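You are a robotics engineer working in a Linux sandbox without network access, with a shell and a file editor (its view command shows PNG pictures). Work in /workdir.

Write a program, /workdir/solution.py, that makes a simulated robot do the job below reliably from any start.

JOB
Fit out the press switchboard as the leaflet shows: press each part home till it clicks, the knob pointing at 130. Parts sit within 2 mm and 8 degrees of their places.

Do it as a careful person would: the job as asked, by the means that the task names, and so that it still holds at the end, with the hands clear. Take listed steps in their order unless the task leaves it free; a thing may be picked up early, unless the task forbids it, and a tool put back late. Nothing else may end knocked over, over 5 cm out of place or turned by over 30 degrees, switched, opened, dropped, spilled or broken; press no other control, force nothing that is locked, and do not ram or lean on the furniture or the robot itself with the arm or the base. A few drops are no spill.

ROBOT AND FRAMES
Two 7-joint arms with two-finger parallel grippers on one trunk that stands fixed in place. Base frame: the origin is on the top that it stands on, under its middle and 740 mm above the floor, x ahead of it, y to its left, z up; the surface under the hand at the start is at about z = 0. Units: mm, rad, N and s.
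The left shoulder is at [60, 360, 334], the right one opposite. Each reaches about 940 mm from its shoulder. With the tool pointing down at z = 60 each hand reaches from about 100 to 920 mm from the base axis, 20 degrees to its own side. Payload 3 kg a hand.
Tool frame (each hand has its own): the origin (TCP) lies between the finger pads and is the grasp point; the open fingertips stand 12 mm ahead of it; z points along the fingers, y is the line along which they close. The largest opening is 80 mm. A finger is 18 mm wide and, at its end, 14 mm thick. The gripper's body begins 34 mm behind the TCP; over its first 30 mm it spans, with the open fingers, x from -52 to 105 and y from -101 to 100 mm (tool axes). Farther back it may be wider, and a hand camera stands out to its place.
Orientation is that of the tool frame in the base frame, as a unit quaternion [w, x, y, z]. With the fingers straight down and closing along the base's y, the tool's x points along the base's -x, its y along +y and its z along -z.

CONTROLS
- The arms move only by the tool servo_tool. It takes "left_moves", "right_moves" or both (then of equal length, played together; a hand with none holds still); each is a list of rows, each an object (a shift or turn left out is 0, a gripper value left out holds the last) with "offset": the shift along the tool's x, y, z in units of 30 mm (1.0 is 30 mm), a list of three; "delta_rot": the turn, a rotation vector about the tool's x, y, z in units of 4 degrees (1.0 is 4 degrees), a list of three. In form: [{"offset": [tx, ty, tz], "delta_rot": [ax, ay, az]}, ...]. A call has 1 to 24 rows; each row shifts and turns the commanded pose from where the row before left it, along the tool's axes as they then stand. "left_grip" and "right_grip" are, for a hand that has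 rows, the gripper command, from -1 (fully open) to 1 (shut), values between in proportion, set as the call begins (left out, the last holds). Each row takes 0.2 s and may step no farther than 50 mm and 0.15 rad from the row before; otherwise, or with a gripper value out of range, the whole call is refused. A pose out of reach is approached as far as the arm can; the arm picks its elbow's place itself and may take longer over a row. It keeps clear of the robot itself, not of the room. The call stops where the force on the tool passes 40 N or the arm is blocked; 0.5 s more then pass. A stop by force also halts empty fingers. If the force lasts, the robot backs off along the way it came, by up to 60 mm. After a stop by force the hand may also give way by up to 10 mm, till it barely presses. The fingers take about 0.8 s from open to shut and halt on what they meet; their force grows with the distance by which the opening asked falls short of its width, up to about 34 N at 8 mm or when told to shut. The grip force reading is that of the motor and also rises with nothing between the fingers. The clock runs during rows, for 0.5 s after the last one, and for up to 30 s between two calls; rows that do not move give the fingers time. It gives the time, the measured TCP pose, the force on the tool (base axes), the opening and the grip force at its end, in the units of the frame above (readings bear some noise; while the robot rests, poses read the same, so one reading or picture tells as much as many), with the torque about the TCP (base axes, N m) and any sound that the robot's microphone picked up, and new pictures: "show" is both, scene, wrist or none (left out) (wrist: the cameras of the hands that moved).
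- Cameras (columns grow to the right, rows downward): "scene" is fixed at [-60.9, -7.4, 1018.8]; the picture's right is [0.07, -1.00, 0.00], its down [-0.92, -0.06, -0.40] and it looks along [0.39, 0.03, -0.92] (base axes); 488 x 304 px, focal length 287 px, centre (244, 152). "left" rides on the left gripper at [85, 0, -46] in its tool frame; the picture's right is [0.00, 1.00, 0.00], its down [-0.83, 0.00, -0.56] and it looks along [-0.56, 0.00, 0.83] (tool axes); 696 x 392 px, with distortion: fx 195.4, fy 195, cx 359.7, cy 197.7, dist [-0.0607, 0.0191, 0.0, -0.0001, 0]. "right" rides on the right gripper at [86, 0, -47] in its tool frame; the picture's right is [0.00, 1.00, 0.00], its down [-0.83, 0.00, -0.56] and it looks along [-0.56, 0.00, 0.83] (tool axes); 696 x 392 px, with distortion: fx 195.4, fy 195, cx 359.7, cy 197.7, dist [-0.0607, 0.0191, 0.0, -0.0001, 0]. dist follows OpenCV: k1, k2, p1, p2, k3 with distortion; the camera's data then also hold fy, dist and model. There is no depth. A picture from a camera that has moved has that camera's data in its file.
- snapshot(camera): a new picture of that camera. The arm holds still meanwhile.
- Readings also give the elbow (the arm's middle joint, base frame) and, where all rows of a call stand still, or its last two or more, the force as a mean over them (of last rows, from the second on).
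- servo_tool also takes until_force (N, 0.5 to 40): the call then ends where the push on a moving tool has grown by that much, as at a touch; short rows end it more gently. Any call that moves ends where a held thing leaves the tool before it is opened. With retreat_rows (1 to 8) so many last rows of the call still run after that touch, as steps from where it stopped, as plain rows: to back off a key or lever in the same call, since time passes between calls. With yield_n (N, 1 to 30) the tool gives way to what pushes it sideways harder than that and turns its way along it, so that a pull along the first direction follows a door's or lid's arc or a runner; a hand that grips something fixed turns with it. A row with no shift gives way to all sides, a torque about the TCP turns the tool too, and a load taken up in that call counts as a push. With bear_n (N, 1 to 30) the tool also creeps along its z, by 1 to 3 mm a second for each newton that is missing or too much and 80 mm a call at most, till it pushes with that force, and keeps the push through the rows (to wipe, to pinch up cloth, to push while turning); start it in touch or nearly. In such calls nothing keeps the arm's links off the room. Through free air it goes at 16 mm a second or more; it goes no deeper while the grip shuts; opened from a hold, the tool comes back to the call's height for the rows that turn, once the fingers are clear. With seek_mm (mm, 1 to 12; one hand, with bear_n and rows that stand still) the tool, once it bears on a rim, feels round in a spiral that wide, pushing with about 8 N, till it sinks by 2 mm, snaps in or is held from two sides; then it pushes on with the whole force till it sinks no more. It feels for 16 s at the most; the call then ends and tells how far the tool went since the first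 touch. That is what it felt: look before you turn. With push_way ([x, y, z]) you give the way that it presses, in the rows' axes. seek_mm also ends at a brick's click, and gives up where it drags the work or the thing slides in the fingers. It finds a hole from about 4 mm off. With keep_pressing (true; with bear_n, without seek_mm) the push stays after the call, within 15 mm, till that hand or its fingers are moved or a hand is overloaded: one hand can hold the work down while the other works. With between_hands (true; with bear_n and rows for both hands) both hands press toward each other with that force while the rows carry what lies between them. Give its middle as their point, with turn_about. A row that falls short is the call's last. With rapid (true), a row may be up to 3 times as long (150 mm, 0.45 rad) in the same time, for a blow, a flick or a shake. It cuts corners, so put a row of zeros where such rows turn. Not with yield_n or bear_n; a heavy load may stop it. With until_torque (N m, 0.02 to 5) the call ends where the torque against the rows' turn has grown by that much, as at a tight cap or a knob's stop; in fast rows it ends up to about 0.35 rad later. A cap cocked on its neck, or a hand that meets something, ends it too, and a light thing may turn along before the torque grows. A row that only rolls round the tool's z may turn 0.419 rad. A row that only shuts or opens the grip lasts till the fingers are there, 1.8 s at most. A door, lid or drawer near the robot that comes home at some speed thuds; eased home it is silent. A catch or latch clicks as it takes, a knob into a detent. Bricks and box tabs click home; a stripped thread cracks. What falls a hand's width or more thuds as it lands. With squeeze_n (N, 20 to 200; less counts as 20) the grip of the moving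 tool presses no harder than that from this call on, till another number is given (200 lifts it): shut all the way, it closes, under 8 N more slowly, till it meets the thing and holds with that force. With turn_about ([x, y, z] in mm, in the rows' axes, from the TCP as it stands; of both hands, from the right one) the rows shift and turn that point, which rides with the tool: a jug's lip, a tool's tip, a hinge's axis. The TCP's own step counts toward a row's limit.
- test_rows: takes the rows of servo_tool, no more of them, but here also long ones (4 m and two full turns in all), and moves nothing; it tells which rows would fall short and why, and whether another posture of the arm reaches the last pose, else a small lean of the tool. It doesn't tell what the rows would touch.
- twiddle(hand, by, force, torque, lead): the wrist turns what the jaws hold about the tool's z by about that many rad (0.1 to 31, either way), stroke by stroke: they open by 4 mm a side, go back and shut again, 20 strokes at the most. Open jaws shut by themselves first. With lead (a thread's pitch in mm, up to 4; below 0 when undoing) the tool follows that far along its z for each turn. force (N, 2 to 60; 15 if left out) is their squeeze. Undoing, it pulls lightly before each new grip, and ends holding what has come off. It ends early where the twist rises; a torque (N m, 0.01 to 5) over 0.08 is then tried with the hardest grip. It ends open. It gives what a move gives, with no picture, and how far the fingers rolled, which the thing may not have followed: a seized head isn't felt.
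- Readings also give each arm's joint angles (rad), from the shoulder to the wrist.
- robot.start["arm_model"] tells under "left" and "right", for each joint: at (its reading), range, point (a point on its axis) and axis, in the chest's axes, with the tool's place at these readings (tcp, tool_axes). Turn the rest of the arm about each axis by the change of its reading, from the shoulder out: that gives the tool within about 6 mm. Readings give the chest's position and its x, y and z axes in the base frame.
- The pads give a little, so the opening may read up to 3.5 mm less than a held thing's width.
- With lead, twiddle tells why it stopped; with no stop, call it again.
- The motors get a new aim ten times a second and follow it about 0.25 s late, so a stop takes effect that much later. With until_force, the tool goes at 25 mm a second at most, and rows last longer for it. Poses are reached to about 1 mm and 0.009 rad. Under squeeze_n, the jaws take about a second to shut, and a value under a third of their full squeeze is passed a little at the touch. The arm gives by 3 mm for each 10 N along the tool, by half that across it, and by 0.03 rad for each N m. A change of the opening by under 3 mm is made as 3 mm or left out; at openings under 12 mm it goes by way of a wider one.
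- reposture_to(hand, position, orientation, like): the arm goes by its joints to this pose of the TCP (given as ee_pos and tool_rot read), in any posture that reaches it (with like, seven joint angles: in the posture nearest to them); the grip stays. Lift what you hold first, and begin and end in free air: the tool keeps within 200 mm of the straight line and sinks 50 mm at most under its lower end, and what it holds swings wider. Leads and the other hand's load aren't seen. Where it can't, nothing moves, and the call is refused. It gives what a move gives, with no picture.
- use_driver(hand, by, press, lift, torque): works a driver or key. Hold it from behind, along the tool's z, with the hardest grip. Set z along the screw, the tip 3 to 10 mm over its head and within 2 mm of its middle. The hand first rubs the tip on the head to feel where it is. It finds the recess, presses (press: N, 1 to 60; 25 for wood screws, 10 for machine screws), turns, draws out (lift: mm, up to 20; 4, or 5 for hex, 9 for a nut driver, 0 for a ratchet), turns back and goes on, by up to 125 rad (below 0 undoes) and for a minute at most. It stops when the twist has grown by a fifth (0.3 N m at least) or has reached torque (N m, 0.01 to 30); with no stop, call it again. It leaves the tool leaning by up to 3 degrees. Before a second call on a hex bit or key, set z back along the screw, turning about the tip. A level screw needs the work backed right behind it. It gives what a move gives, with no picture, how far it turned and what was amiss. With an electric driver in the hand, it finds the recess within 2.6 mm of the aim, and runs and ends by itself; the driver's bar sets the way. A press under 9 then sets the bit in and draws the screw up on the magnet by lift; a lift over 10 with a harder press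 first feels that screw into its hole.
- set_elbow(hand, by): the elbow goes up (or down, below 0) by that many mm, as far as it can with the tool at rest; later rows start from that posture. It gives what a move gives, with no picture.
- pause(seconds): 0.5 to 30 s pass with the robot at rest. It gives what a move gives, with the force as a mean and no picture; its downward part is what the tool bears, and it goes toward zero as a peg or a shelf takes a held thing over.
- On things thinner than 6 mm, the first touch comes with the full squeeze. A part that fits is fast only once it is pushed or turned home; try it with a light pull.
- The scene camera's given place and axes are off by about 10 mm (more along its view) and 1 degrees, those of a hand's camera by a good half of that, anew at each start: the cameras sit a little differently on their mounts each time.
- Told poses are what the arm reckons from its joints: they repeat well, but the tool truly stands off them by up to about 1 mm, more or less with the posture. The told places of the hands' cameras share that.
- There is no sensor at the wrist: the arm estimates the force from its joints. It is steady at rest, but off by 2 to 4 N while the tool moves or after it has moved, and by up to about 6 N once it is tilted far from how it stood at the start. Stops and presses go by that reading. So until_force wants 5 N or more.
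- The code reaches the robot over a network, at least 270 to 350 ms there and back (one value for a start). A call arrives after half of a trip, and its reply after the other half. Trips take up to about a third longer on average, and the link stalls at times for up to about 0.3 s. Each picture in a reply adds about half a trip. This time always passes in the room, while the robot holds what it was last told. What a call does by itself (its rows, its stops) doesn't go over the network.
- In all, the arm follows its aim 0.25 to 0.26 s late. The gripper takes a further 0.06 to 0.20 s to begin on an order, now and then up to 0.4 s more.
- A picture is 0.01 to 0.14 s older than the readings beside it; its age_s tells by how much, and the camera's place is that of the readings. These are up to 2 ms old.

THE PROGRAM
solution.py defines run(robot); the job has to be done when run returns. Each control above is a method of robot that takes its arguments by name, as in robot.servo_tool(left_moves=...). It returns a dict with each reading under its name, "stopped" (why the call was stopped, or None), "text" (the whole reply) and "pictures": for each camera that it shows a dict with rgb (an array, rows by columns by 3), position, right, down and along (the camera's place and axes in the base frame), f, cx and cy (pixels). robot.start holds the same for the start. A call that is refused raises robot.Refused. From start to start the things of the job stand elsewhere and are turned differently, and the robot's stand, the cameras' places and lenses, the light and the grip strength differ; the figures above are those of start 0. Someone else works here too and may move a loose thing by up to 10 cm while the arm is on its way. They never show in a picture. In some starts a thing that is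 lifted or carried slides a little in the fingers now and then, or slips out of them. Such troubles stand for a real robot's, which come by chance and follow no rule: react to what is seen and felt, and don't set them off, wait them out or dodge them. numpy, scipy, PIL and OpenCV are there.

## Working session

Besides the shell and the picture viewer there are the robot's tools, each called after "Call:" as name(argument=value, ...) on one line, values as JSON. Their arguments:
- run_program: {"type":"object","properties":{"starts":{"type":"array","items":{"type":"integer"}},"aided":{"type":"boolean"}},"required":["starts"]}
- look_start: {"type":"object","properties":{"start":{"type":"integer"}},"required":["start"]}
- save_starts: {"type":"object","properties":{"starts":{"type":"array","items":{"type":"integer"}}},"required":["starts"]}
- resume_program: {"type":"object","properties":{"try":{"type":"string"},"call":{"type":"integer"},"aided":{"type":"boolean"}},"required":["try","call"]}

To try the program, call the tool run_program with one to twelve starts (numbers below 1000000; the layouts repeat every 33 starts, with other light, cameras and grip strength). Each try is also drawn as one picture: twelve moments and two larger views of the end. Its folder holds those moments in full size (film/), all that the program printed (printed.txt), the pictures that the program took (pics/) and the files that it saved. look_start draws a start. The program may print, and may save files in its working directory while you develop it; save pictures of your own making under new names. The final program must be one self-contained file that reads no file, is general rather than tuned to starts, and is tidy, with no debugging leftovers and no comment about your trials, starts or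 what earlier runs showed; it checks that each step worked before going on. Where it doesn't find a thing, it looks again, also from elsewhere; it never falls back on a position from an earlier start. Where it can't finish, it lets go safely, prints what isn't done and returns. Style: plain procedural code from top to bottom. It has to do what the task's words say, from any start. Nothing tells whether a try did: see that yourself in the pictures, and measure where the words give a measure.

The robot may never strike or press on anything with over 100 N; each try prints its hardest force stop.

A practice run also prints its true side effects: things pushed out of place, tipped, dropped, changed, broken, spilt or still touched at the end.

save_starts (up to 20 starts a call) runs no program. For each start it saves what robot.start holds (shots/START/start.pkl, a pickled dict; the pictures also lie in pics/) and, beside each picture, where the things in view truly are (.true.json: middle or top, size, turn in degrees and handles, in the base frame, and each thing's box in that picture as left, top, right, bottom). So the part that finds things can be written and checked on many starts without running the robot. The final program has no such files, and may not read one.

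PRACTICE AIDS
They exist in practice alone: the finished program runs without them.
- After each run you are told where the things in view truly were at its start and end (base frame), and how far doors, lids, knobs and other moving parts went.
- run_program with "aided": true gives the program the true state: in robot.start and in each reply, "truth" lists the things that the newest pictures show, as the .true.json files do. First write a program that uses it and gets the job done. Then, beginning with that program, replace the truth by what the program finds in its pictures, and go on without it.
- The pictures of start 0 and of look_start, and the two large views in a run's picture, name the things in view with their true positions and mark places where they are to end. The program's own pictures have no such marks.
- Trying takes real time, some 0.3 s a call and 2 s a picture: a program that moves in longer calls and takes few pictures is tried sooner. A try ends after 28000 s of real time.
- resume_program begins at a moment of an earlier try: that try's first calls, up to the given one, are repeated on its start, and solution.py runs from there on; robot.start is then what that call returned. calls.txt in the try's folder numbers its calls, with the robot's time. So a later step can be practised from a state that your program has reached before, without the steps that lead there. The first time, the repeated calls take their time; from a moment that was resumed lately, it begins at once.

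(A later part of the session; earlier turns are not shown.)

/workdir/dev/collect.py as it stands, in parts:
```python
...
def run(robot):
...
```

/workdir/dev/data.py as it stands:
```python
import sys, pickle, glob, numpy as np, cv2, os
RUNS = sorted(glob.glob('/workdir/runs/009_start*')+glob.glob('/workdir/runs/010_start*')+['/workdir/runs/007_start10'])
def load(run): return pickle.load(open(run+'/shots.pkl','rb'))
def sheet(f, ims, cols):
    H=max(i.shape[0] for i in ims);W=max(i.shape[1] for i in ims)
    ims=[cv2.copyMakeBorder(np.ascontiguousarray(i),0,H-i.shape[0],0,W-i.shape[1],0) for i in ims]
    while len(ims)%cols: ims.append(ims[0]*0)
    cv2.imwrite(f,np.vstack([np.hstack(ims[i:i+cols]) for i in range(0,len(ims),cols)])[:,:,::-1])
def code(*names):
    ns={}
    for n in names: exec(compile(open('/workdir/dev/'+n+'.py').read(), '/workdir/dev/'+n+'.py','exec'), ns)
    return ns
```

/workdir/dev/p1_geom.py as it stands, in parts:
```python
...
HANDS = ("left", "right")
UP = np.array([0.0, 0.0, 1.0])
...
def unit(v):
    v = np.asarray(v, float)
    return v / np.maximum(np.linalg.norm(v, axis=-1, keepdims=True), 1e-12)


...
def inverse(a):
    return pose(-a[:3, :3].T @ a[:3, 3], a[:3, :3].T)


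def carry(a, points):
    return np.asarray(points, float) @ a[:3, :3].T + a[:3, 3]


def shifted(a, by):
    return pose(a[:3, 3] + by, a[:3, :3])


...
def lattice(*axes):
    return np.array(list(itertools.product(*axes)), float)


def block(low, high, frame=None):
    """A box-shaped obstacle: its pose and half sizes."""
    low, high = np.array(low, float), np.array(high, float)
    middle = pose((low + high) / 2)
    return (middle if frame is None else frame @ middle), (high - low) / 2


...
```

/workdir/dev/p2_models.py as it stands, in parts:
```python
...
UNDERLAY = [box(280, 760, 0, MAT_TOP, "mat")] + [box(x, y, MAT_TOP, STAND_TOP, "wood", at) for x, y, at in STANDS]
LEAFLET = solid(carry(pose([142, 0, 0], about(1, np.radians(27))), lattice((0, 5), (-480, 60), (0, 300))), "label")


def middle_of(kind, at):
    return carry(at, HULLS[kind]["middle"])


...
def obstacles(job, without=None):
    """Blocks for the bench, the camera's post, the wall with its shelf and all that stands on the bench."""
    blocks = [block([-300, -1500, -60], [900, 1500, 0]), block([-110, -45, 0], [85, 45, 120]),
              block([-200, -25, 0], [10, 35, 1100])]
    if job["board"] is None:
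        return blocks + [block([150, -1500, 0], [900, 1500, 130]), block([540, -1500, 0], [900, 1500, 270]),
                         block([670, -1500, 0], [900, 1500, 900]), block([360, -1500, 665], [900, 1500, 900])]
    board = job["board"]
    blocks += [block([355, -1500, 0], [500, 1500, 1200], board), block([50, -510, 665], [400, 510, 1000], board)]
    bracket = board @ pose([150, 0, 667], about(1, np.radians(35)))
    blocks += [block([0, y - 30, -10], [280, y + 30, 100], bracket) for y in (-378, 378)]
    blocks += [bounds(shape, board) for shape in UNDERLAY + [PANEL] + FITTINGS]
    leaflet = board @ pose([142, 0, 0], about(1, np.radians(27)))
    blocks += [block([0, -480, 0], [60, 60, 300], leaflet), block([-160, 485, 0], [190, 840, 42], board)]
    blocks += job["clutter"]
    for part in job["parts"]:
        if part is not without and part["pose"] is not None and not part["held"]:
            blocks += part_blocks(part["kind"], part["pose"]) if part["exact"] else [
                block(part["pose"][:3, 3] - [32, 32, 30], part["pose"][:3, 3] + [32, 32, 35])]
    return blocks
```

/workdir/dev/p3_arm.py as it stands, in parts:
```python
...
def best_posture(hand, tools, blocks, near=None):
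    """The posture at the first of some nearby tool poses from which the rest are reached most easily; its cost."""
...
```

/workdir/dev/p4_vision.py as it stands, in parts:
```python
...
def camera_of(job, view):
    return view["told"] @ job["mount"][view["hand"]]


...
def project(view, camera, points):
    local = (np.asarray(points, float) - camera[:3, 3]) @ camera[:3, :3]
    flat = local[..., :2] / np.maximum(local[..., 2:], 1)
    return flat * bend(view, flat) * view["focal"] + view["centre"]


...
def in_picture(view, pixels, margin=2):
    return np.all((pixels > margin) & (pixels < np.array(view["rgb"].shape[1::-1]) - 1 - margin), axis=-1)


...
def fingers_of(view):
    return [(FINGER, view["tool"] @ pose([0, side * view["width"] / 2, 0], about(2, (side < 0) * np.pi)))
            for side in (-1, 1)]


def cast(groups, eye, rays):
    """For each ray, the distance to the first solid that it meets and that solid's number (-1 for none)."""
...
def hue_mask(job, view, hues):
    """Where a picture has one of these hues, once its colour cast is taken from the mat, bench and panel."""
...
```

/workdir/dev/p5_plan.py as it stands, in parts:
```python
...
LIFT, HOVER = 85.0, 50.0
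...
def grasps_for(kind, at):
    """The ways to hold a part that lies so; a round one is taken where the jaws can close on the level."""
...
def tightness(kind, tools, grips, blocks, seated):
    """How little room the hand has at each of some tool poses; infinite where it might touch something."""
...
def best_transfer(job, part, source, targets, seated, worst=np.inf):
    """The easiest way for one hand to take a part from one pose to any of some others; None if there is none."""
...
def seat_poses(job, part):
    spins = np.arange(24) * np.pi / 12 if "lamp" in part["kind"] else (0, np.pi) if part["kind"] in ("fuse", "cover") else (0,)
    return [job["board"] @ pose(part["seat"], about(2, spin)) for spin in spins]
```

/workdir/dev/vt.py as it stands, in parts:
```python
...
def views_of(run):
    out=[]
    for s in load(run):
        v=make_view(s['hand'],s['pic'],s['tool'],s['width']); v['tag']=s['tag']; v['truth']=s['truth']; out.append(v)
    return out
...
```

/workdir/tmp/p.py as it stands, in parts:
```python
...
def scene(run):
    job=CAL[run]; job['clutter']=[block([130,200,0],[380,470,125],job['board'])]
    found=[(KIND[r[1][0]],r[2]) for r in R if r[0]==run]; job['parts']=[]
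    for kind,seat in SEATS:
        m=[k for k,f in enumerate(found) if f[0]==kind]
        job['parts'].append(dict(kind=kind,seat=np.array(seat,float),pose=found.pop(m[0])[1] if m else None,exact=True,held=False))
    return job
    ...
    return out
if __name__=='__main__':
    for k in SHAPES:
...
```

```bash
cd /workdir && cat > tmp/p2.py <<'E'
exec(open('/workdir/tmp/p.py').read().split("def one")[0])
def ranges(kind,tools,ok,up):
    # lean from the part's axis
    out=''
    lean=np.degrees(np.arccos(-tools[:,2,2])); low=tools[:,2,0]<0
    for n,m in(('c',low),('b',~low)):
        v=lean[ok&m]; out+=' seat-%s %s'%(n,'%3.0f..%3.0f'%(v.min(),v.max()) if len(v) else '   --   ')
    return out
def one(run):
    job=scene(run); out=[]
    for part in job['parts']:
        k=part['kind']
        if part['pose'] is not None and k in sys.argv[1] and abs(part['pose'][2,2])<.6:
            at=part['pose']; tools,costs,grips,leans=grasps_for(k,at); B=obstacles(job,part)
            a=np.isfinite(tightness(k,at@tools,grips,B,False))
            side=(tools[:,:2,2]@at[2,:2]<0)
            b=np.any([np.isfinite(tightness(k,t@tools,grips,B,True)) for t in seat_poses(job,part)[::3 if 'lamp' in k else 1]],axis=0)&side
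            w=best_transfer(job,part,part['pose'],seat_poses(job,part),True)
            out.append((k,'%-8s %-10s %s zaz %4.0f pick:%s | seat:%s | both:%s %s'%(run[-8:],k,carry(inverse(job['board']),part['pose'][:3,3])[:2].round(),np.degrees(np.arctan2(at[1,2],at[0,2])),ranges(k,tools,a,0),ranges(k,tools,b,0),ranges(k,tools,a&b,0),'ok' if w else 'NONE')))
        part['pose']=seat_poses(job,part)[0]
    return out
if __name__=='__main__':
    for k,l in sorted(sum(Pool(2).map(one,RUNS),[]),key=lambda x:x[0]): print(l.replace('seat-',''))
E
export OMP_NUM_THREADS=1 OPENBLAS_NUM_THREADS=1; time python tmp/p2.py "fuse relay timer red lamp knob"
```

```text
_start21 fuse       [-115.  289.] zaz -145 pick: c  68..120 b  64..156 | seat: c   4.. 68 b   4.. 80 | both: c  68.. 68 b  68.. 68 ok
9_start5 fuse       [ 63. 387.] zaz    2 pick: c    --    b    --    | seat: c   4.. 68 b   4.. 80 | both: c    --    b    --    NONE
9_start5 fuse       [-131.  328.] zaz  -79 pick: c  84..144 b  92..144 | seat: c   4.. 60 b   4.. 68 | both: c    --    b    --    NONE
9_start6 fuse       [-166.  163.] zaz   -0 pick: c  48..132 b  64..152 | seat: c   4.. 68 b   4.. 80 | both: c    --    b    --    NONE
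9_start6 fuse       [-103.  297.] zaz  116 pick: c  48..136 b  60..164 | seat: c   4.. 60 b   4.. 68 | both: c    --    b    --    NONE
_start16 fuse       [ 53. 347.] zaz -160 pick: c    --    b    --    | seat: c   4.. 68 b   4.. 80 | both: c    --    b    --    NONE
_start16 fuse       [-133.  255.] zaz  111 pick: c  44..140 b  64..156 | seat: c   4.. 60 b   4.. 68 | both: c  44.. 52 b    --    ok
_start17 fuse       [-112.  313.] zaz -101 pick: c  48..148 b  68..152 | seat: c   4.. 68 b   4.. 80 | both: c    --    b    --    NONE
_start17 fuse       [-20. 247.] zaz   -2 pick: c  68..144 b  72..152 | seat: c   4.. 60 b   4.. 68 | both: c    --    b    --    NONE
_start19 fuse       [ 72. 329.] zaz   73 pick: c    --    b    --    | seat: c   4.. 60 b   4.. 68 | both: c    --    b    --    NONE
0_start2 fuse       [-56. 329.] zaz  142 pick: c  48..144 b  64..164 | seat: c   4.. 68 b   4.. 80 | both: c  56.. 68 b  68.. 68 ok
0_start2 fuse       [-165.  198.] zaz   -4 pick: c  28..108 b  48..132 | seat: c   4.. 60 b   4.. 68 | both: c  32.. 56 b  48.. 60 ok
_start22 fuse       [-99. 343.] zaz  -48 pick: c  60..152 b  72..172 | seat: c   4.. 68 b   4.. 80 | both: c  68.. 68 b    --    ok
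_start22 fuse       [ 93. 391.] zaz   81 pick: c    --    b    --    | seat: c   4.. 60 b   4.. 68 | both: c    --    b    --    NONE
_start29 fuse       [105. 221.] zaz    0 pick: c    --    b    --    | seat: c   4.. 68 b   4.. 80 | both: c    --    b    --    NONE
_start32 fuse       [-82. 315.] zaz  -86 pick: c  76..148 b  76..164 | seat: c   4.. 60 b   4.. 68 | both: c    --    b    --    NONE
0_start9 fuse       [-158.   44.] zaz  -77 pick: c  56..140 b  72..160 | seat: c   4.. 68 b   4.. 80 | both: c    --    b    --    NONE
0_start9 fuse       [-143.  169.] zaz -180 pick: c  48..136 b  68..148 | seat: c   4.. 60 b   4.. 68 | both: c    --    b    --    NONE
9_start6 knob       [-122. -390.] zaz  -93 pick: c  32..120 b  52..136 | seat: c   4.. 40 b   4.. 40 | both: c  32.. 40 b    --    NONE
_start16 knob       [-152. -368.] zaz  179 pick: c  32..120 b  52..136 | seat: c  16.. 20 b  16.. 28 | both: c    --    b    --    NONE
_start22 knob       [-151. -347.] zaz  173 pick: c  32..120 b  52..136 | seat: c   4.. 40 b   4.. 40 | both: c  32.. 40 b    --    NONE
_start10 red lamp   [-224. -392.] zaz  -43 pick: c  40..128 b  60..148 | seat: c   4.. 64 b   4.. 80 | both: c  44.. 64 b  60.. 80 ok
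9_start5 red lamp   [-113. -203.] zaz -135 pick: c  32..104 b  52..128 | seat: c   4.. 64 b   4.. 80 | both: c  32.. 64 b  56.. 80 ok
9_start6 red lamp   [ -95. -175.] zaz   63 pick: c  88..120 b  92..144 | seat: c   4.. 64 b   4.. 80 | both: c    --    b    --    NONE
_start16 red lamp   [-128. -248.] zaz  -57 pick: c  48..136 b  64..148 | seat: c   4.. 64 b   4.. 80 | both: c  56.. 64 b  64.. 80 ok
_start17 red lamp   [-170. -222.] zaz  -77 pick: c    --    b    --    | seat: c   4.. 64 b   4.. 80 | both: c    --    b    --    NONE
_start19 red lamp   [ -92. -389.] zaz  -73 pick: c  56..140 b  76..148 | seat: c   4.. 64 b   4.. 80 | both: c  60.. 64 b  80.. 80 ok
0_start2 red lamp   [-203. -320.] zaz  113 pick: c  40..128 b  60..148 | seat: c   4.. 64 b   4.. 80 | both: c  44.. 64 b  60.. 80 ok
_start29 red lamp   [-114. -421.] zaz   17 pick: c  48..128 b  68..148 | seat: c   4.. 64 b   4.. 80 | both: c  52.. 64 b  68.. 80 ok
_start32 red lamp   [-136. -160.] zaz   96 pick: c  84..128 b  84..148 | seat: c   4.. 64 b   4.. 80 | both: c    --    b    --    NONE
0_start9 red lamp   [-215. -276.] zaz -130 pick: c  40..124 b  60..148 | seat: c   4.. 64 b   4.. 80 | both: c  44.. 64 b  64.. 80 NONE
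_start21 relay      [-149.  230.] zaz -122 pick: c  36..132 b  60..148 | seat: c   4.. 52 b   4.. 80 | both: c  40.. 48 b  60.. 72 NONE
9_start5 relay      [-29. 186.] zaz  -47 pick: c  80..108 b 100..132 | seat: c   4.. 76 b   4.. 80 | both: c    --    b    --    NONE
9_start6 relay      [ 59. 390.] zaz  159 pick: c    --    b    --    | seat: c   4.. 52 b   4.. 80 | both: c    --    b    --    NONE
_start16 relay      [-147.  154.] zaz  133 pick: c  40..112 b  60..136 | seat: c   4.. 76 b   4.. 80 | both: c  44.. 48 b  64.. 72 NONE
_start19 relay      [ 49. 413.] zaz -139 pick: c  64.. 88 b  60.. 88 | seat: c   4.. 52 b   4.. 80 | both: c    --    b  60.. 72 ok
0_start2 relay      [ -5. 165.] zaz   85 pick: c  32..104 b  52.. 96 | seat: c   4.. 76 b   4.. 80 | both: c  32.. 36 b  52.. 52 ok
_start22 relay      [ 78. 240.] zaz   66 pick: c    --    b    --    | seat: c   4.. 52 b   4.. 80 | both: c    --    b    --    NONE
_start29 relay      [-148.   77.] zaz -110 pick: c  40..128 b  60..148 | seat: c   4.. 52 b   4.. 80 | both: c  44.. 48 b  60.. 72 ok
_start32 relay      [ -8. 178.] zaz  -13 pick: c    --    b    --    | seat: c   4.. 76 b   4.. 80 | both: c    --    b    --    NONE
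0_start9 relay      [-20. 387.] zaz  -55 pick: c  40..132 b  60..156 | seat: c   4.. 52 b   4.. 80 | both: c    --    b  60.. 72 ok
_start10 timer      [-178.   60.] zaz   47 pick: c  40..128 b  44..152 | seat: c   4.. 80 b   4.. 80 | both: c  40.. 80 b  44.. 80 ok
_start21 timer      [-35. 360.] zaz  -45 pick: c  40..144 b  44..168 | seat: c   4.. 80 b   4.. 80 | both: c  40.. 80 b  44.. 80 ok
9_start5 timer      [-114.  247.] zaz -114 pick: c  36..132 b  40..160 | seat: c   4.. 80 b   4.. 80 | both: c  36.. 80 b  40.. 80 NONE
9_start6 timer      [  8. 240.] zaz  -93 pick: c  48..136 b  80..160 | seat: c   4.. 72 b   4.. 80 | both: c  48.. 60 b  80.. 80 ok
_start16 timer      [ 82. 180.] zaz   -2 pick: c 100..116 b 100..116 | seat: c   4.. 80 b   4.. 80 | both: c    --    b    --    NONE
_start17 timer      [-12. 347.] zaz  104 pick: c  20..136 b  56..160 | seat: c   4.. 80 b   4.. 80 | both: c  20.. 80 b  56.. 80 ok
_start19 timer      [-60. 341.] zaz   69 pick: c  20..136 b  44..152 | seat: c   4.. 80 b   4.. 80 | both: c  20.. 80 b  44.. 80 ok
0_start2 timer      [ 90. 383.] zaz -115 pick: c    --    b    --    | seat: c   4.. 80 b   4.. 80 | both: c    --    b    --    NONE
_start22 timer      [-153.    3.] zaz   62 pick: c  56..140 b  68..140 | seat: c   4.. 80 b   4.. 80 | both: c  56.. 68 b  68.. 80 NONE
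_start29 timer      [-10. 385.] zaz  -90 pick: c  28..144 b  48..160 | seat: c   4.. 80 b   4.. 80 | both: c  28.. 80 b  48.. 80 ok
_start32 timer      [-164.  256.] zaz  -19 pick: c  32..140 b  52..168 | seat: c   4.. 80 b   4.. 80 | both: c  32.. 80 b  52.. 80 ok
real	0m39.925s
user	1m9.088s
sys	0m2.275s
```

```bash
cd /workdir && python - <<'E'
import json,glob,numpy as np
names={}
for n in range(33):
    T={}
    for f in glob.glob(f'shots/{n}/pics/*.true.json'):
        for t in json.load(open(f))['things']: T[(t['name'],tuple(t['centre']))]=t
    b=[t for t in T.values() if t['name'] in('press switchboard','electrical parts board')]
    if not b: print(n,'no board'); continue
    b=np.array(b[0]['centre'])*[1,1,0]
    s=''
    for t in T.values():
        if not any(k in t['name'] for k in('fuse','relay','timer','lamp','knob','cover','switchboard','parts board')):
            s+=' | %s %s %s yaw %s tilt %s z%s'%(t['name'][:12],(np.array(t['centre'])-b).astype(int),np.array(t['size']).astype(int),t['yaw'],t.get('tilt'),t.get('foot_top_z'))
    print(n,b[:2],s)
E
```

```text
Traceback (most recent call last):
  File "<stdin>", line 13, in <module>
KeyError: 'size'
```

```bash
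cd /workdir && python - <<'E'
import sys; sys.path.insert(0,'dev')
from data import *
ims=[]
for r in RUNS:
    S=load(r); s=[x for x in S if x['tag']=='survey' and x['hand']=='left']
    if s: 
        im=s[0]['pic']['rgb'].copy(); cv2.putText(im,r[-8:],(5,20),0,.6,(255,255,0),2); ims.append(im)
sheet('tmp/a.png',ims[:6],2)
E
```

```text
(no output)
```

View /workdir/tmp/a.png

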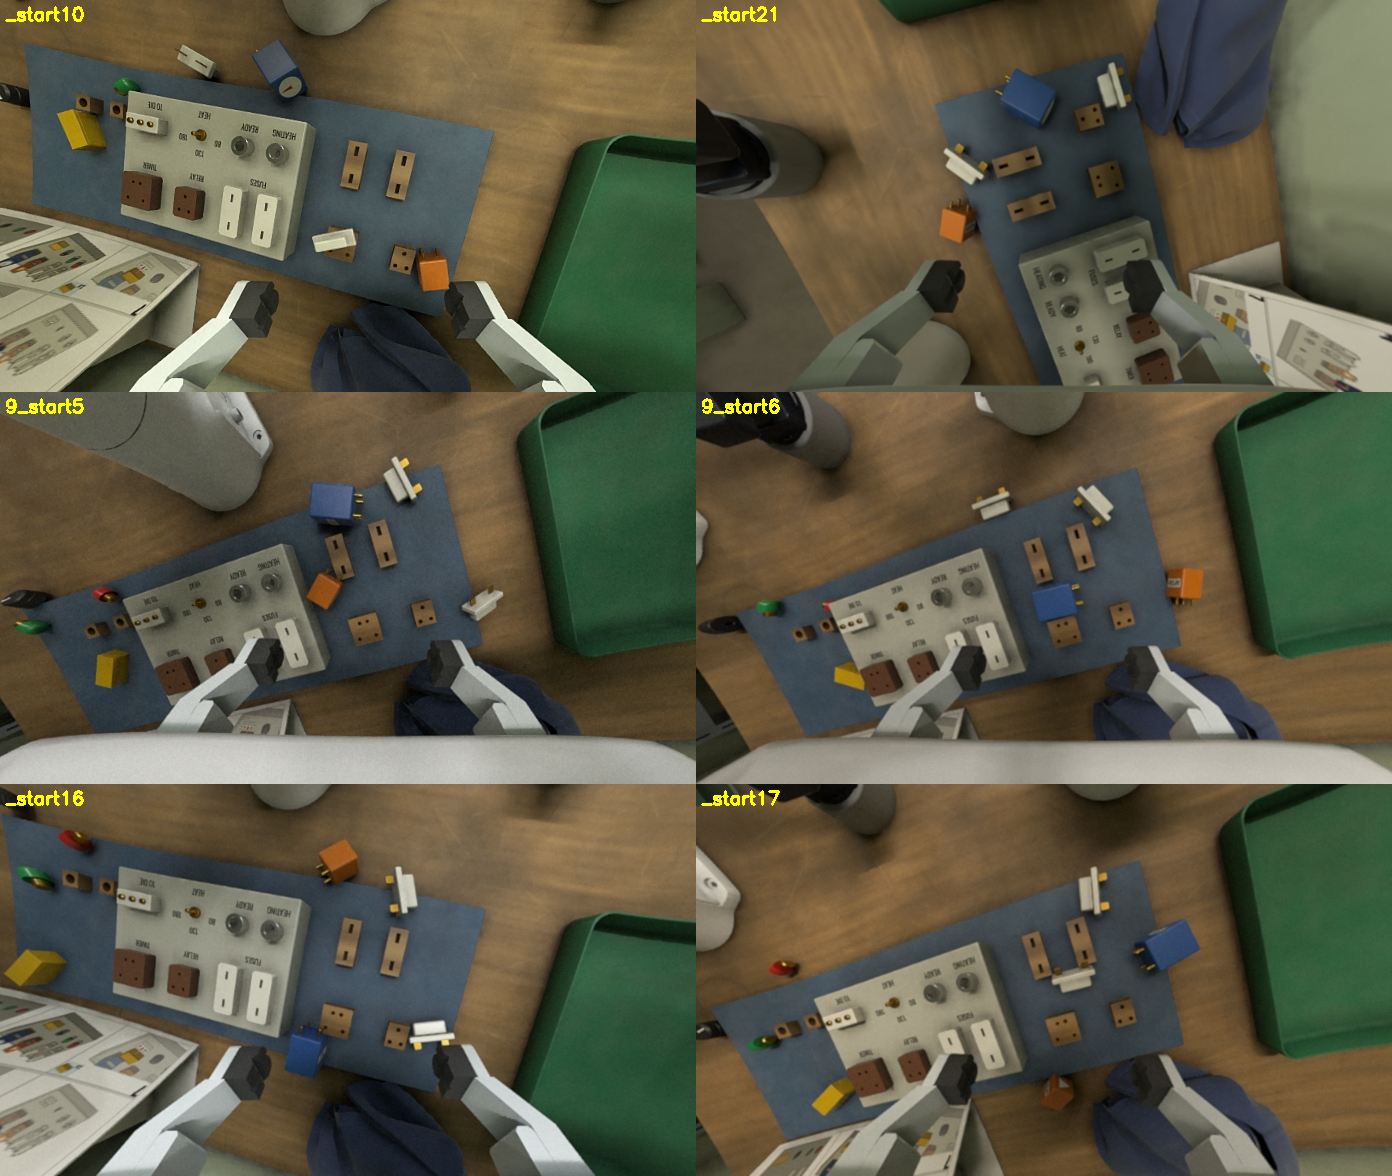

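```bash
cd /workdir && python - <<'E'
import json,glob,numpy as np
for n in range(33):
    T={}
    for f in glob.glob(f'shots/{n}/pics/*.true.json'):
        for t in json.load(open(f))['things']: T[(t['name'],tuple(t.get('centre',(0,0,0))))]=t
    b=[t for t in T.values() if t['name'] in('press switchboard','electrical parts board')]
    if not b: print(n,'no board'); continue
    b=np.array(b[0]['centre'])*[1,1,0]
    s=''
    for t in T.values():
        if not any(k in t['name'] for k in('fuse','relay','timer','lamp','knob','cover','switchboard','parts board')):
            s+=' | %s %s %s yaw %s %s z%s'%(t['name'][:12],(np.array(t.get('centre',(0,0,0)))-b).astype(int),t.get('size'),t.get('yaw'),t.get('tilt'),t.get('foot_top_z'))
    print(n,b[:2],s)
E
```

```text
0 [365. -20.]  | blue work sh [261 339  33] None yaw None None zNone
1 [365. -20.]  | blue work sh [261 339  33] None yaw None None zNone
2 [ 365. -470.]  | blue work sh [261 340  33] None yaw None None zNone
3 [365.  80.]  | blue work sh [261 340  33] None yaw None None zNone
4 [365. -20.]  | blue work sh [261 339  33] None yaw None None zNone
5 no board
6 [365.  80.]  | blue work sh [261 340  33] None yaw None None zNone
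7 [ 365. -370.]  | blue work sh [261 340  33] None yaw None None zNone
8 no board
9 [365.  80.]  | blue work sh [261 339  33] None yaw None None zNone
10 no board
11 [365.  80.]  | blue work sh [261 339  33] None yaw None None zNone
12 [365.  80.]  | blue work sh [261 339  33] None yaw None None zNone
13 [365. -20.]  | blue work sh [261 339  33] None yaw None None zNone
14 [365.  80.]  | blue work sh [261 340  33] None yaw None None zNone
15 no board
16 [ 365. -420.]  | blue work sh [261 340  33] None yaw None None zNone
17 [365. -20.]  | blue work sh [261 340  33] None yaw None None zNone
18 [365.  80.]  | blue work sh [261 340  33] None yaw None None zNone
19 [365.  80.]  | blue work sh [261 340  33] None yaw None None zNone
20 no board
21 [ 365. -370.]  | blue work sh [261 340  33] None yaw None None zNone
22 [ 365. -370.]  | blue work sh [261 340  33] None yaw None None zNone | green tray [ 15 662  20] [340.0, 340.0, 40.0] yaw -90.0 0 z[0.0, 40.0]
23 no board
24 [365. -20.]  | blue work sh [261 339  33] None yaw None None zNone
25 [365. -20.]  | blue work sh [261 340  33] None yaw None None zNone
26 [365.  80.]  | blue work sh [261 339  33] None yaw None None zNone
27 [365. -20.]  | blue work sh [261 339  33] None yaw None None zNone
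28 no board
29 [365.  80.]  | blue work sh [261 339  33] None yaw None None zNone
30 [ 365. -470.]  | blue work sh [261 340  33] None yaw None None zNone
31 [365.  80.]  | blue work sh [261 340  33] None yaw None None zNone
32 no board
```

```bash
cd /workdir && export OMP_NUM_THREADS=1 OPENBLAS_NUM_THREADS=1 && cat > tmp/carve.py <<'E'
import sys; sys.path.insert(0,'/workdir/dev')
from vt import *
CAL=pickle.load(open('/workdir/tmp/cal.pkl','rb'))
xs,ys,zs=np.arange(110,400,10),np.arange(180,500,10),np.arange(2,140,5)
G=lattice(xs,ys,zs); seen=np.zeros(len(G)); out=np.zeros(len(G)); ims=[]
for run in RUNS:
    job=CAL[run]; P=carry(job['board'],G)
    for v in views_of(run):
        cam=camera_of(job,v); loc=(P-cam[:3,3])@cam[:3,:3]
        px=project(v,cam,P); ok=in_picture(v,px,3)&(loc[:,2]>40)&(np.linalg.norm(loc[:,:2],axis=1)<2.2*loc[:,2])&(px[:,1]<335)
        if ok.sum()<2000: continue
        cloth=hue_mask(job,v,['cloth','blue'])|((v['brightness']<1.33))
        wood=hue_mask(job,v,['wood'])
        idx=np.nonzero(ok)[0]; p=px[idx].round().astype(int)
        rays=unit(P[idx]-cam[:3,3]); f=[(FINGER,t) for _,t in fingers_of(v)]+[([LEAFLET],job['board'])]
        d,h=cast(f,cam[:3,3],rays); vis=h<0
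        c=cloth[p[:,1],p[:,0]]
        seen[idx[vis]]+=1; out[idx[vis&~c]]+=1
        e=carry(inverse(job['board']),cam[:3,3])
        if e[2]<190 and e[1]>200 and np.mean(c)>.15: ims.append(v['rgb'].astype(np.uint8))
frac=(out/np.maximum(seen,1)).reshape(len(xs),len(ys),len(zs))
occ=frac<0.12
H=(occ*zs).max(2)
print('    ',' '.join('%3d'%y for y in ys))
for x,r in zip(xs,H): print('%4d'%x,' '.join('%3d'%h if h else '  .' for h in r))
sheet('tmp/a.png',ims[::max(1,len(ims)//4)][:4],2)
E
python tmp/carve.py
```

```text
     180 190 200 210 220 230 240 250 260 270 280 290 300 310 320 330 340 350 360 370 380 390 400 410 420 430 440 450 460 470 480 490
 110   .   .   .   .   .   .   .   .   .   .   .   .   .   .   .   .   .   .   .   .   .   .   .   .   .   .   .   .   .   .  22  22
 120   .   .   .   .   .   .   .   .   .   .   .   .   .   .   .   .   .   .   .   .   .   .   .   .   .   .   .   .   .   .  22  12
 130   .   .   .   .   .   .   .   .   .   .   .   .   .   .   .   .   .   .   .   .   .   .   .   .   .   .   .   .   .   .  22  22
 140   .   .   .   .   .   .   .   .   .   .   .   .   .   .   .   .   .   .   .   .   .   .   .   .   .   .   .   .   .   .  22  22
 150   .   .   .   .   .   .   .   .   .   .  62   .  32  27   .   .   .   .   .   .   .   .   .   .   .   .   .   .   .   .   .  17
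 160   .   .   .   .   .   .   .   .  62  62  72  72  77  77  82  77  72   .   .   .   .   .   .   .   .   .   .   .   .   .   .  17
 170   .   .   .   .   .   .   .   .  57  67  67  77  77  82  82  87  87  82  77  67   .   .   .   .   .   .   .   .   .   .   .   .
 180   .   .   .   .   .   .   .  52  57  62  67  77  82  82  87  87  87  87  82  82  77  72  62   .   .   .   .   .   .   .   .   .
 190   .   .   .   .   .   .  42  47  57  67  72  72  77  82  87  92  87  92  92  87  82  77  77  67   .   .   .   .   .   .   .   .
 200   .   .   .   .   .  37  42  42  57  62  67  72  77  82  82  87  92  92  92  92  87  87  82  77  57   .   .   .   .   .   .   .
 210   .   .   .   .  32  37  47  52  57  62  67  72  77  82  82  87  87  97  97  97  92  87  87  82  77   .   .   .   .   .   .   .
 220   .   .   .   .  27  37  47  52  57  62  67  72  72  77  77  82  87  97 107 107 102  97  92  87  82  77   .   .   .   .   .   .
 230   .   .   .   .  32  37  47  52  57  52  62  67  72  72  77  82  87  97 107 112 117 112 102  92  87  82   .   .   .   .   .   .
 240   .   .   .  17  27  37  47  52  57  57  62  67  67  72  77  77  82  92 102 112 117 117 107 102  92  87  67   .   .   .   .   .
 250   .   .   .  22  27  37  47  47  52  57  52  62  67  72  72  77  82  92 102 112 112 117 112 102  97  92  77   .   .   .   .   .
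 260   .   .   .  17  27  37  42  47  52  52  52  47  62  67  72  77  82  87  97 107 112 112 112 102  97  92  77  57   .   .   .   .
 270   .   .   .  22  27  37  42  47  47  52  52  47  42  67  72  72  77  82  97 107 112 112 112 102  97  92  82  57   .   .   .   .
 280   .   .   .  17  27  32  42  47  47  52  52  52  47  47  67  72  72  77  87 102 107 107 107 102  97  92  82  67   .   .   .   .
 290   .   .   .  17  27  32  37  42  47  47  47  52  57  42  52  67  72  77  72  87  97 102  97 102  97  87  82  67   7   .   .   .
 300   .   .   .  17  27  32  37  42  42  47  47  47  52  57  32  47  67  72  77  72  82  92  92  97  97  87  77  57  27   .   .   .
 310   .   .   .  12  22  32  37  37  42  42  42  47  47  52  52  27  42  42  67  72  72  82  77  82  87  87  82  72  52   .   .   .
 320   .   .   .   2  22  27  32  32  37  37  42  42  42  47  47  32  42  52  37  32  67  62  72  77  72  82  82  67  52   .   .   .
 330   .   .   .   .  12  22  27  27  32  32  32  37  37  37  42  42  27  42  52  37  32  57  57  57  67  72  72  67  52   .   .   .
 340   .   .   .   .   .  12  17  22  22  27  27  32  32  32  32  37  37  22  37  47  42  27  47  47  47  62  67  47  32  32   .   .
 350   .   .   .   .   .   .   7  12  22  22  22  27  27  27  27  27  32  27  12  32  37  42  37  22  37  42  47  47  42  32   .   .
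 360   .   .   .   .   .   .   .   .  12  17  17  22  17  22  22  17  22  22  12   2  27  32  37  32  17  12  32  42  42  32  22   .
 370   .   .   .   .   .   .   .   .   .   7  12  12  12  17  17  12  12  17  17   7   2  22  27  27  32  27   7  42  32  37  22   .
 380   .   .   .   .   .   .   .   .   .   .   7   7   7   7   7  12   7   7   7  12   2  17  17  17  22  27  17  27  22  27  27   .
 390   .   .   .   .   .   .   .   .   .   .   .   .   2   2   2  12   7   2   2   2   .   .  12  12  12  17  17  22   .   .  22   .
```

View /workdir/tmp/a.png

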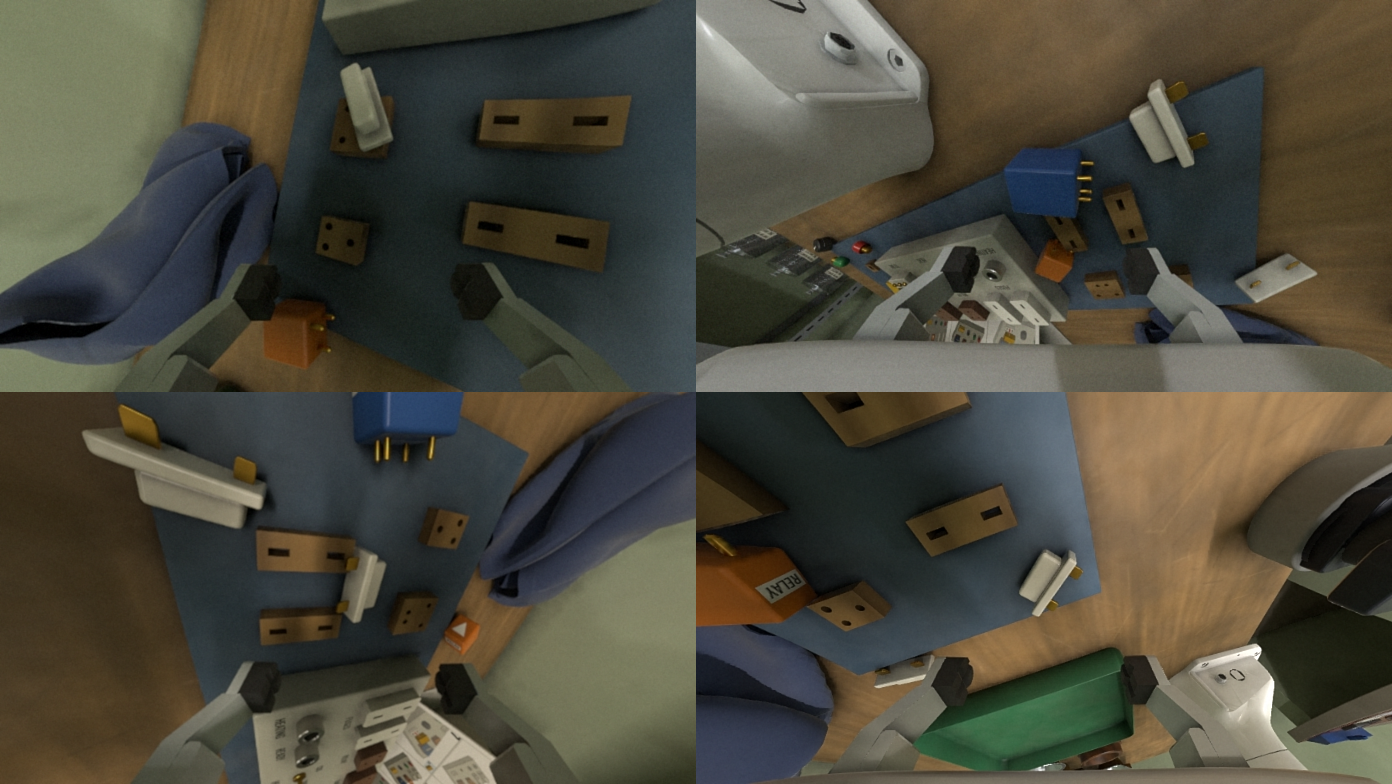

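```bash
cd /workdir && python - <<'E'
p='dev/p2_models.py'; s=open(p).read()
s=s.replace('''    blocks += [block([0, -480, 0], [60, 60, 300], leaflet), block([-160, 485, 0], [190, 840, 42], board)]
    blocks += job["clutter"]
''','''    blocks += [block([0, -480, 0], [60, 60, 300], leaflet)] + [block(low, high, board) for low, high in KEEP_OUT]
''')
s=s.replace('''

def middle_of''','''
KEEP_OUT = [((-158, 490, 0), (188, 835, 41)), ((190, 205, 0), (380, 245, 48)), ((150, 242, 0), (380, 290, 74)),
            ((147, 285, 0), (380, 350, 90)), ((166, 345, 0), (380, 405, 96)), ((198, 345, 0), (380, 465, 120))]


def middle_of''',1).replace('"label")\n\nKEEP_OUT','"label")\nKEEP_OUT')
open(p,'w').write(s)
E
cat > tmp/p3.py <<'E'
exec(open('/workdir/tmp/p.py').read().split("def one")[0])
def one(run):
    job=scene(run); out=[]
    for part in job['parts']:
        k=part['kind']
        if part['pose'] is not None:
            at=part['pose']; tools,costs,grips,leans=grasps_for(k,at); B=obstacles(job,part)
            c=costs+tightness(k,at@tools,grips,B,False); a=np.isfinite(c); best=np.inf
            o=np.argsort(c)[:a.sum()]; o=o[np.sort(np.unique(leans[o],return_index=True)[1])]
            for i in o[:60]:
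                if c[i]<best:
                    for h in HANDS: best=min(best,c[i]+best_posture(h,[shifted(at@tools[i],LIFT*UP),at@tools[i]],B)[1]/2)
            if best>2.5: out.append((k,'%-8s %-10s %s down %s zaz %4.0f n=%d  %.1f %.1f'%(run[-8:],k,carry(inverse(job['board']),part['pose'][:3,3]).round(),-at[2,:3].round(2),np.degrees(np.arctan2(at[1,2],at[0,2])),a.sum(),c.min(),best)))
        part['pose']=seat_poses(job,part)[0]
    return out
if __name__=='__main__':
    for k,l in sorted(sum(Pool(2).map(one,RUNS),[]),key=lambda x:x[0]): print(l)
E
export OMP_NUM_THREADS=1 OPENBLAS_NUM_THREADS=1; time python tmp/p3.py
```

```text
_start21 cover      [ -30. -233.   12.] down [-0. -0. -1.] zaz -135 n=720  3.0 3.0
9_start5 fuse       [ 63. 387.  23.] down [ 0.37 -0.88  0.31] zaz    2 n=0  inf inf
_start16 fuse       [ 53. 347.  25.] down [-0.   -0.96  0.28] zaz -160 n=0  inf inf
_start19 fuse       [ 72. 329.  25.] down [ 0.   -0.96  0.28] zaz   73 n=0  inf inf
_start22 fuse       [ 93. 391.  13.] down [-0.   -0.96  0.28] zaz   81 n=0  inf inf
_start22 green lamp [-169. -254.   11.] down [ 0.99 -0.15  0.07] zaz   65 n=0  inf inf
_start17 red lamp   [-170. -222.   11.] down [0.98 0.16 0.07] zaz  -77 n=0  inf inf
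9_start6 relay      [ 59. 390.  24.] down [0.27 0.96 0.12] zaz  159 n=0  inf inf
_start16 relay      [-147.  154.   24.] down [-0.21  0.96  0.19] zaz  133 n=2046  0.4 inf
_start32 relay      [ -8. 178.  27.] down [-0.  1.  0.] zaz  -13 n=0  inf inf
0_start2 timer      [ 90. 383.  34.] down [0. 1. 0.] zaz -115 n=2  5.0 5.9
_start22 timer      [-153.    3.   33.] down [0.02 1.   0.01] zaz   62 n=1057  0.9 3.0
real	0m30.606s
user	0m46.975s
sys	0m4.817s
```

```bash
cd /workdir && cat > tmp/p4.py <<'E'
exec(open('/workdir/tmp/p.py').read().split("def one")[0])
def top(job,c,half=110,sc=1.7):
    im=np.full((int(2*half*sc),)*2+(3,),255,np.uint8); inv=inverse(job['board'])
    B=sorted(obstacles(job),key=lambda b:(b[0][2,3]+np.abs(b[0][2,:3])@b[1]))
    for f,h in B:
        P=carry(inv@f,lattice(*[(-x,x) for x in h]))
        if P[:,2].min()>300: continue
        z=P[:,2].max(); q=np.column_stack([half-(P[:,1]-c[1]),half-(P[:,0]-c[0])])*sc
        hull=cv2.convexHull(np.clip(q,-5000,5000).astype(np.int32)); g=int(max(40,250-z*2.2))
        cv2.fillPoly(im,[hull],(g,g,min(255,g+30))); cv2.polylines(im,[hull],True,(0,0,0))
    return im
ims=[]
for r,k,xy in [('9_start5','fuse',(63,387)),('start16','fuse',(53,347)),('start19','fuse',(72,329)),('start22','fuse',(93,391)),('start22','green',(-169,-254)),('start17','red',(-170,-222)),('start6','relay',(59,390)),('start16','relay',(-147,154)),('start32','relay',(-8,178)),('start2','timer',(90,383))]:
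    job=scene([x for x in RUNS if x.endswith(r)][0]); im=top(job,xy); cv2.putText(im,r+k,(3,14),0,.5,(255,0,0),1); ims.append(im)
sheet('/workdir/tmp/a.png',ims,4)
E
python tmp/p4.py
```

```text
(no output)
```

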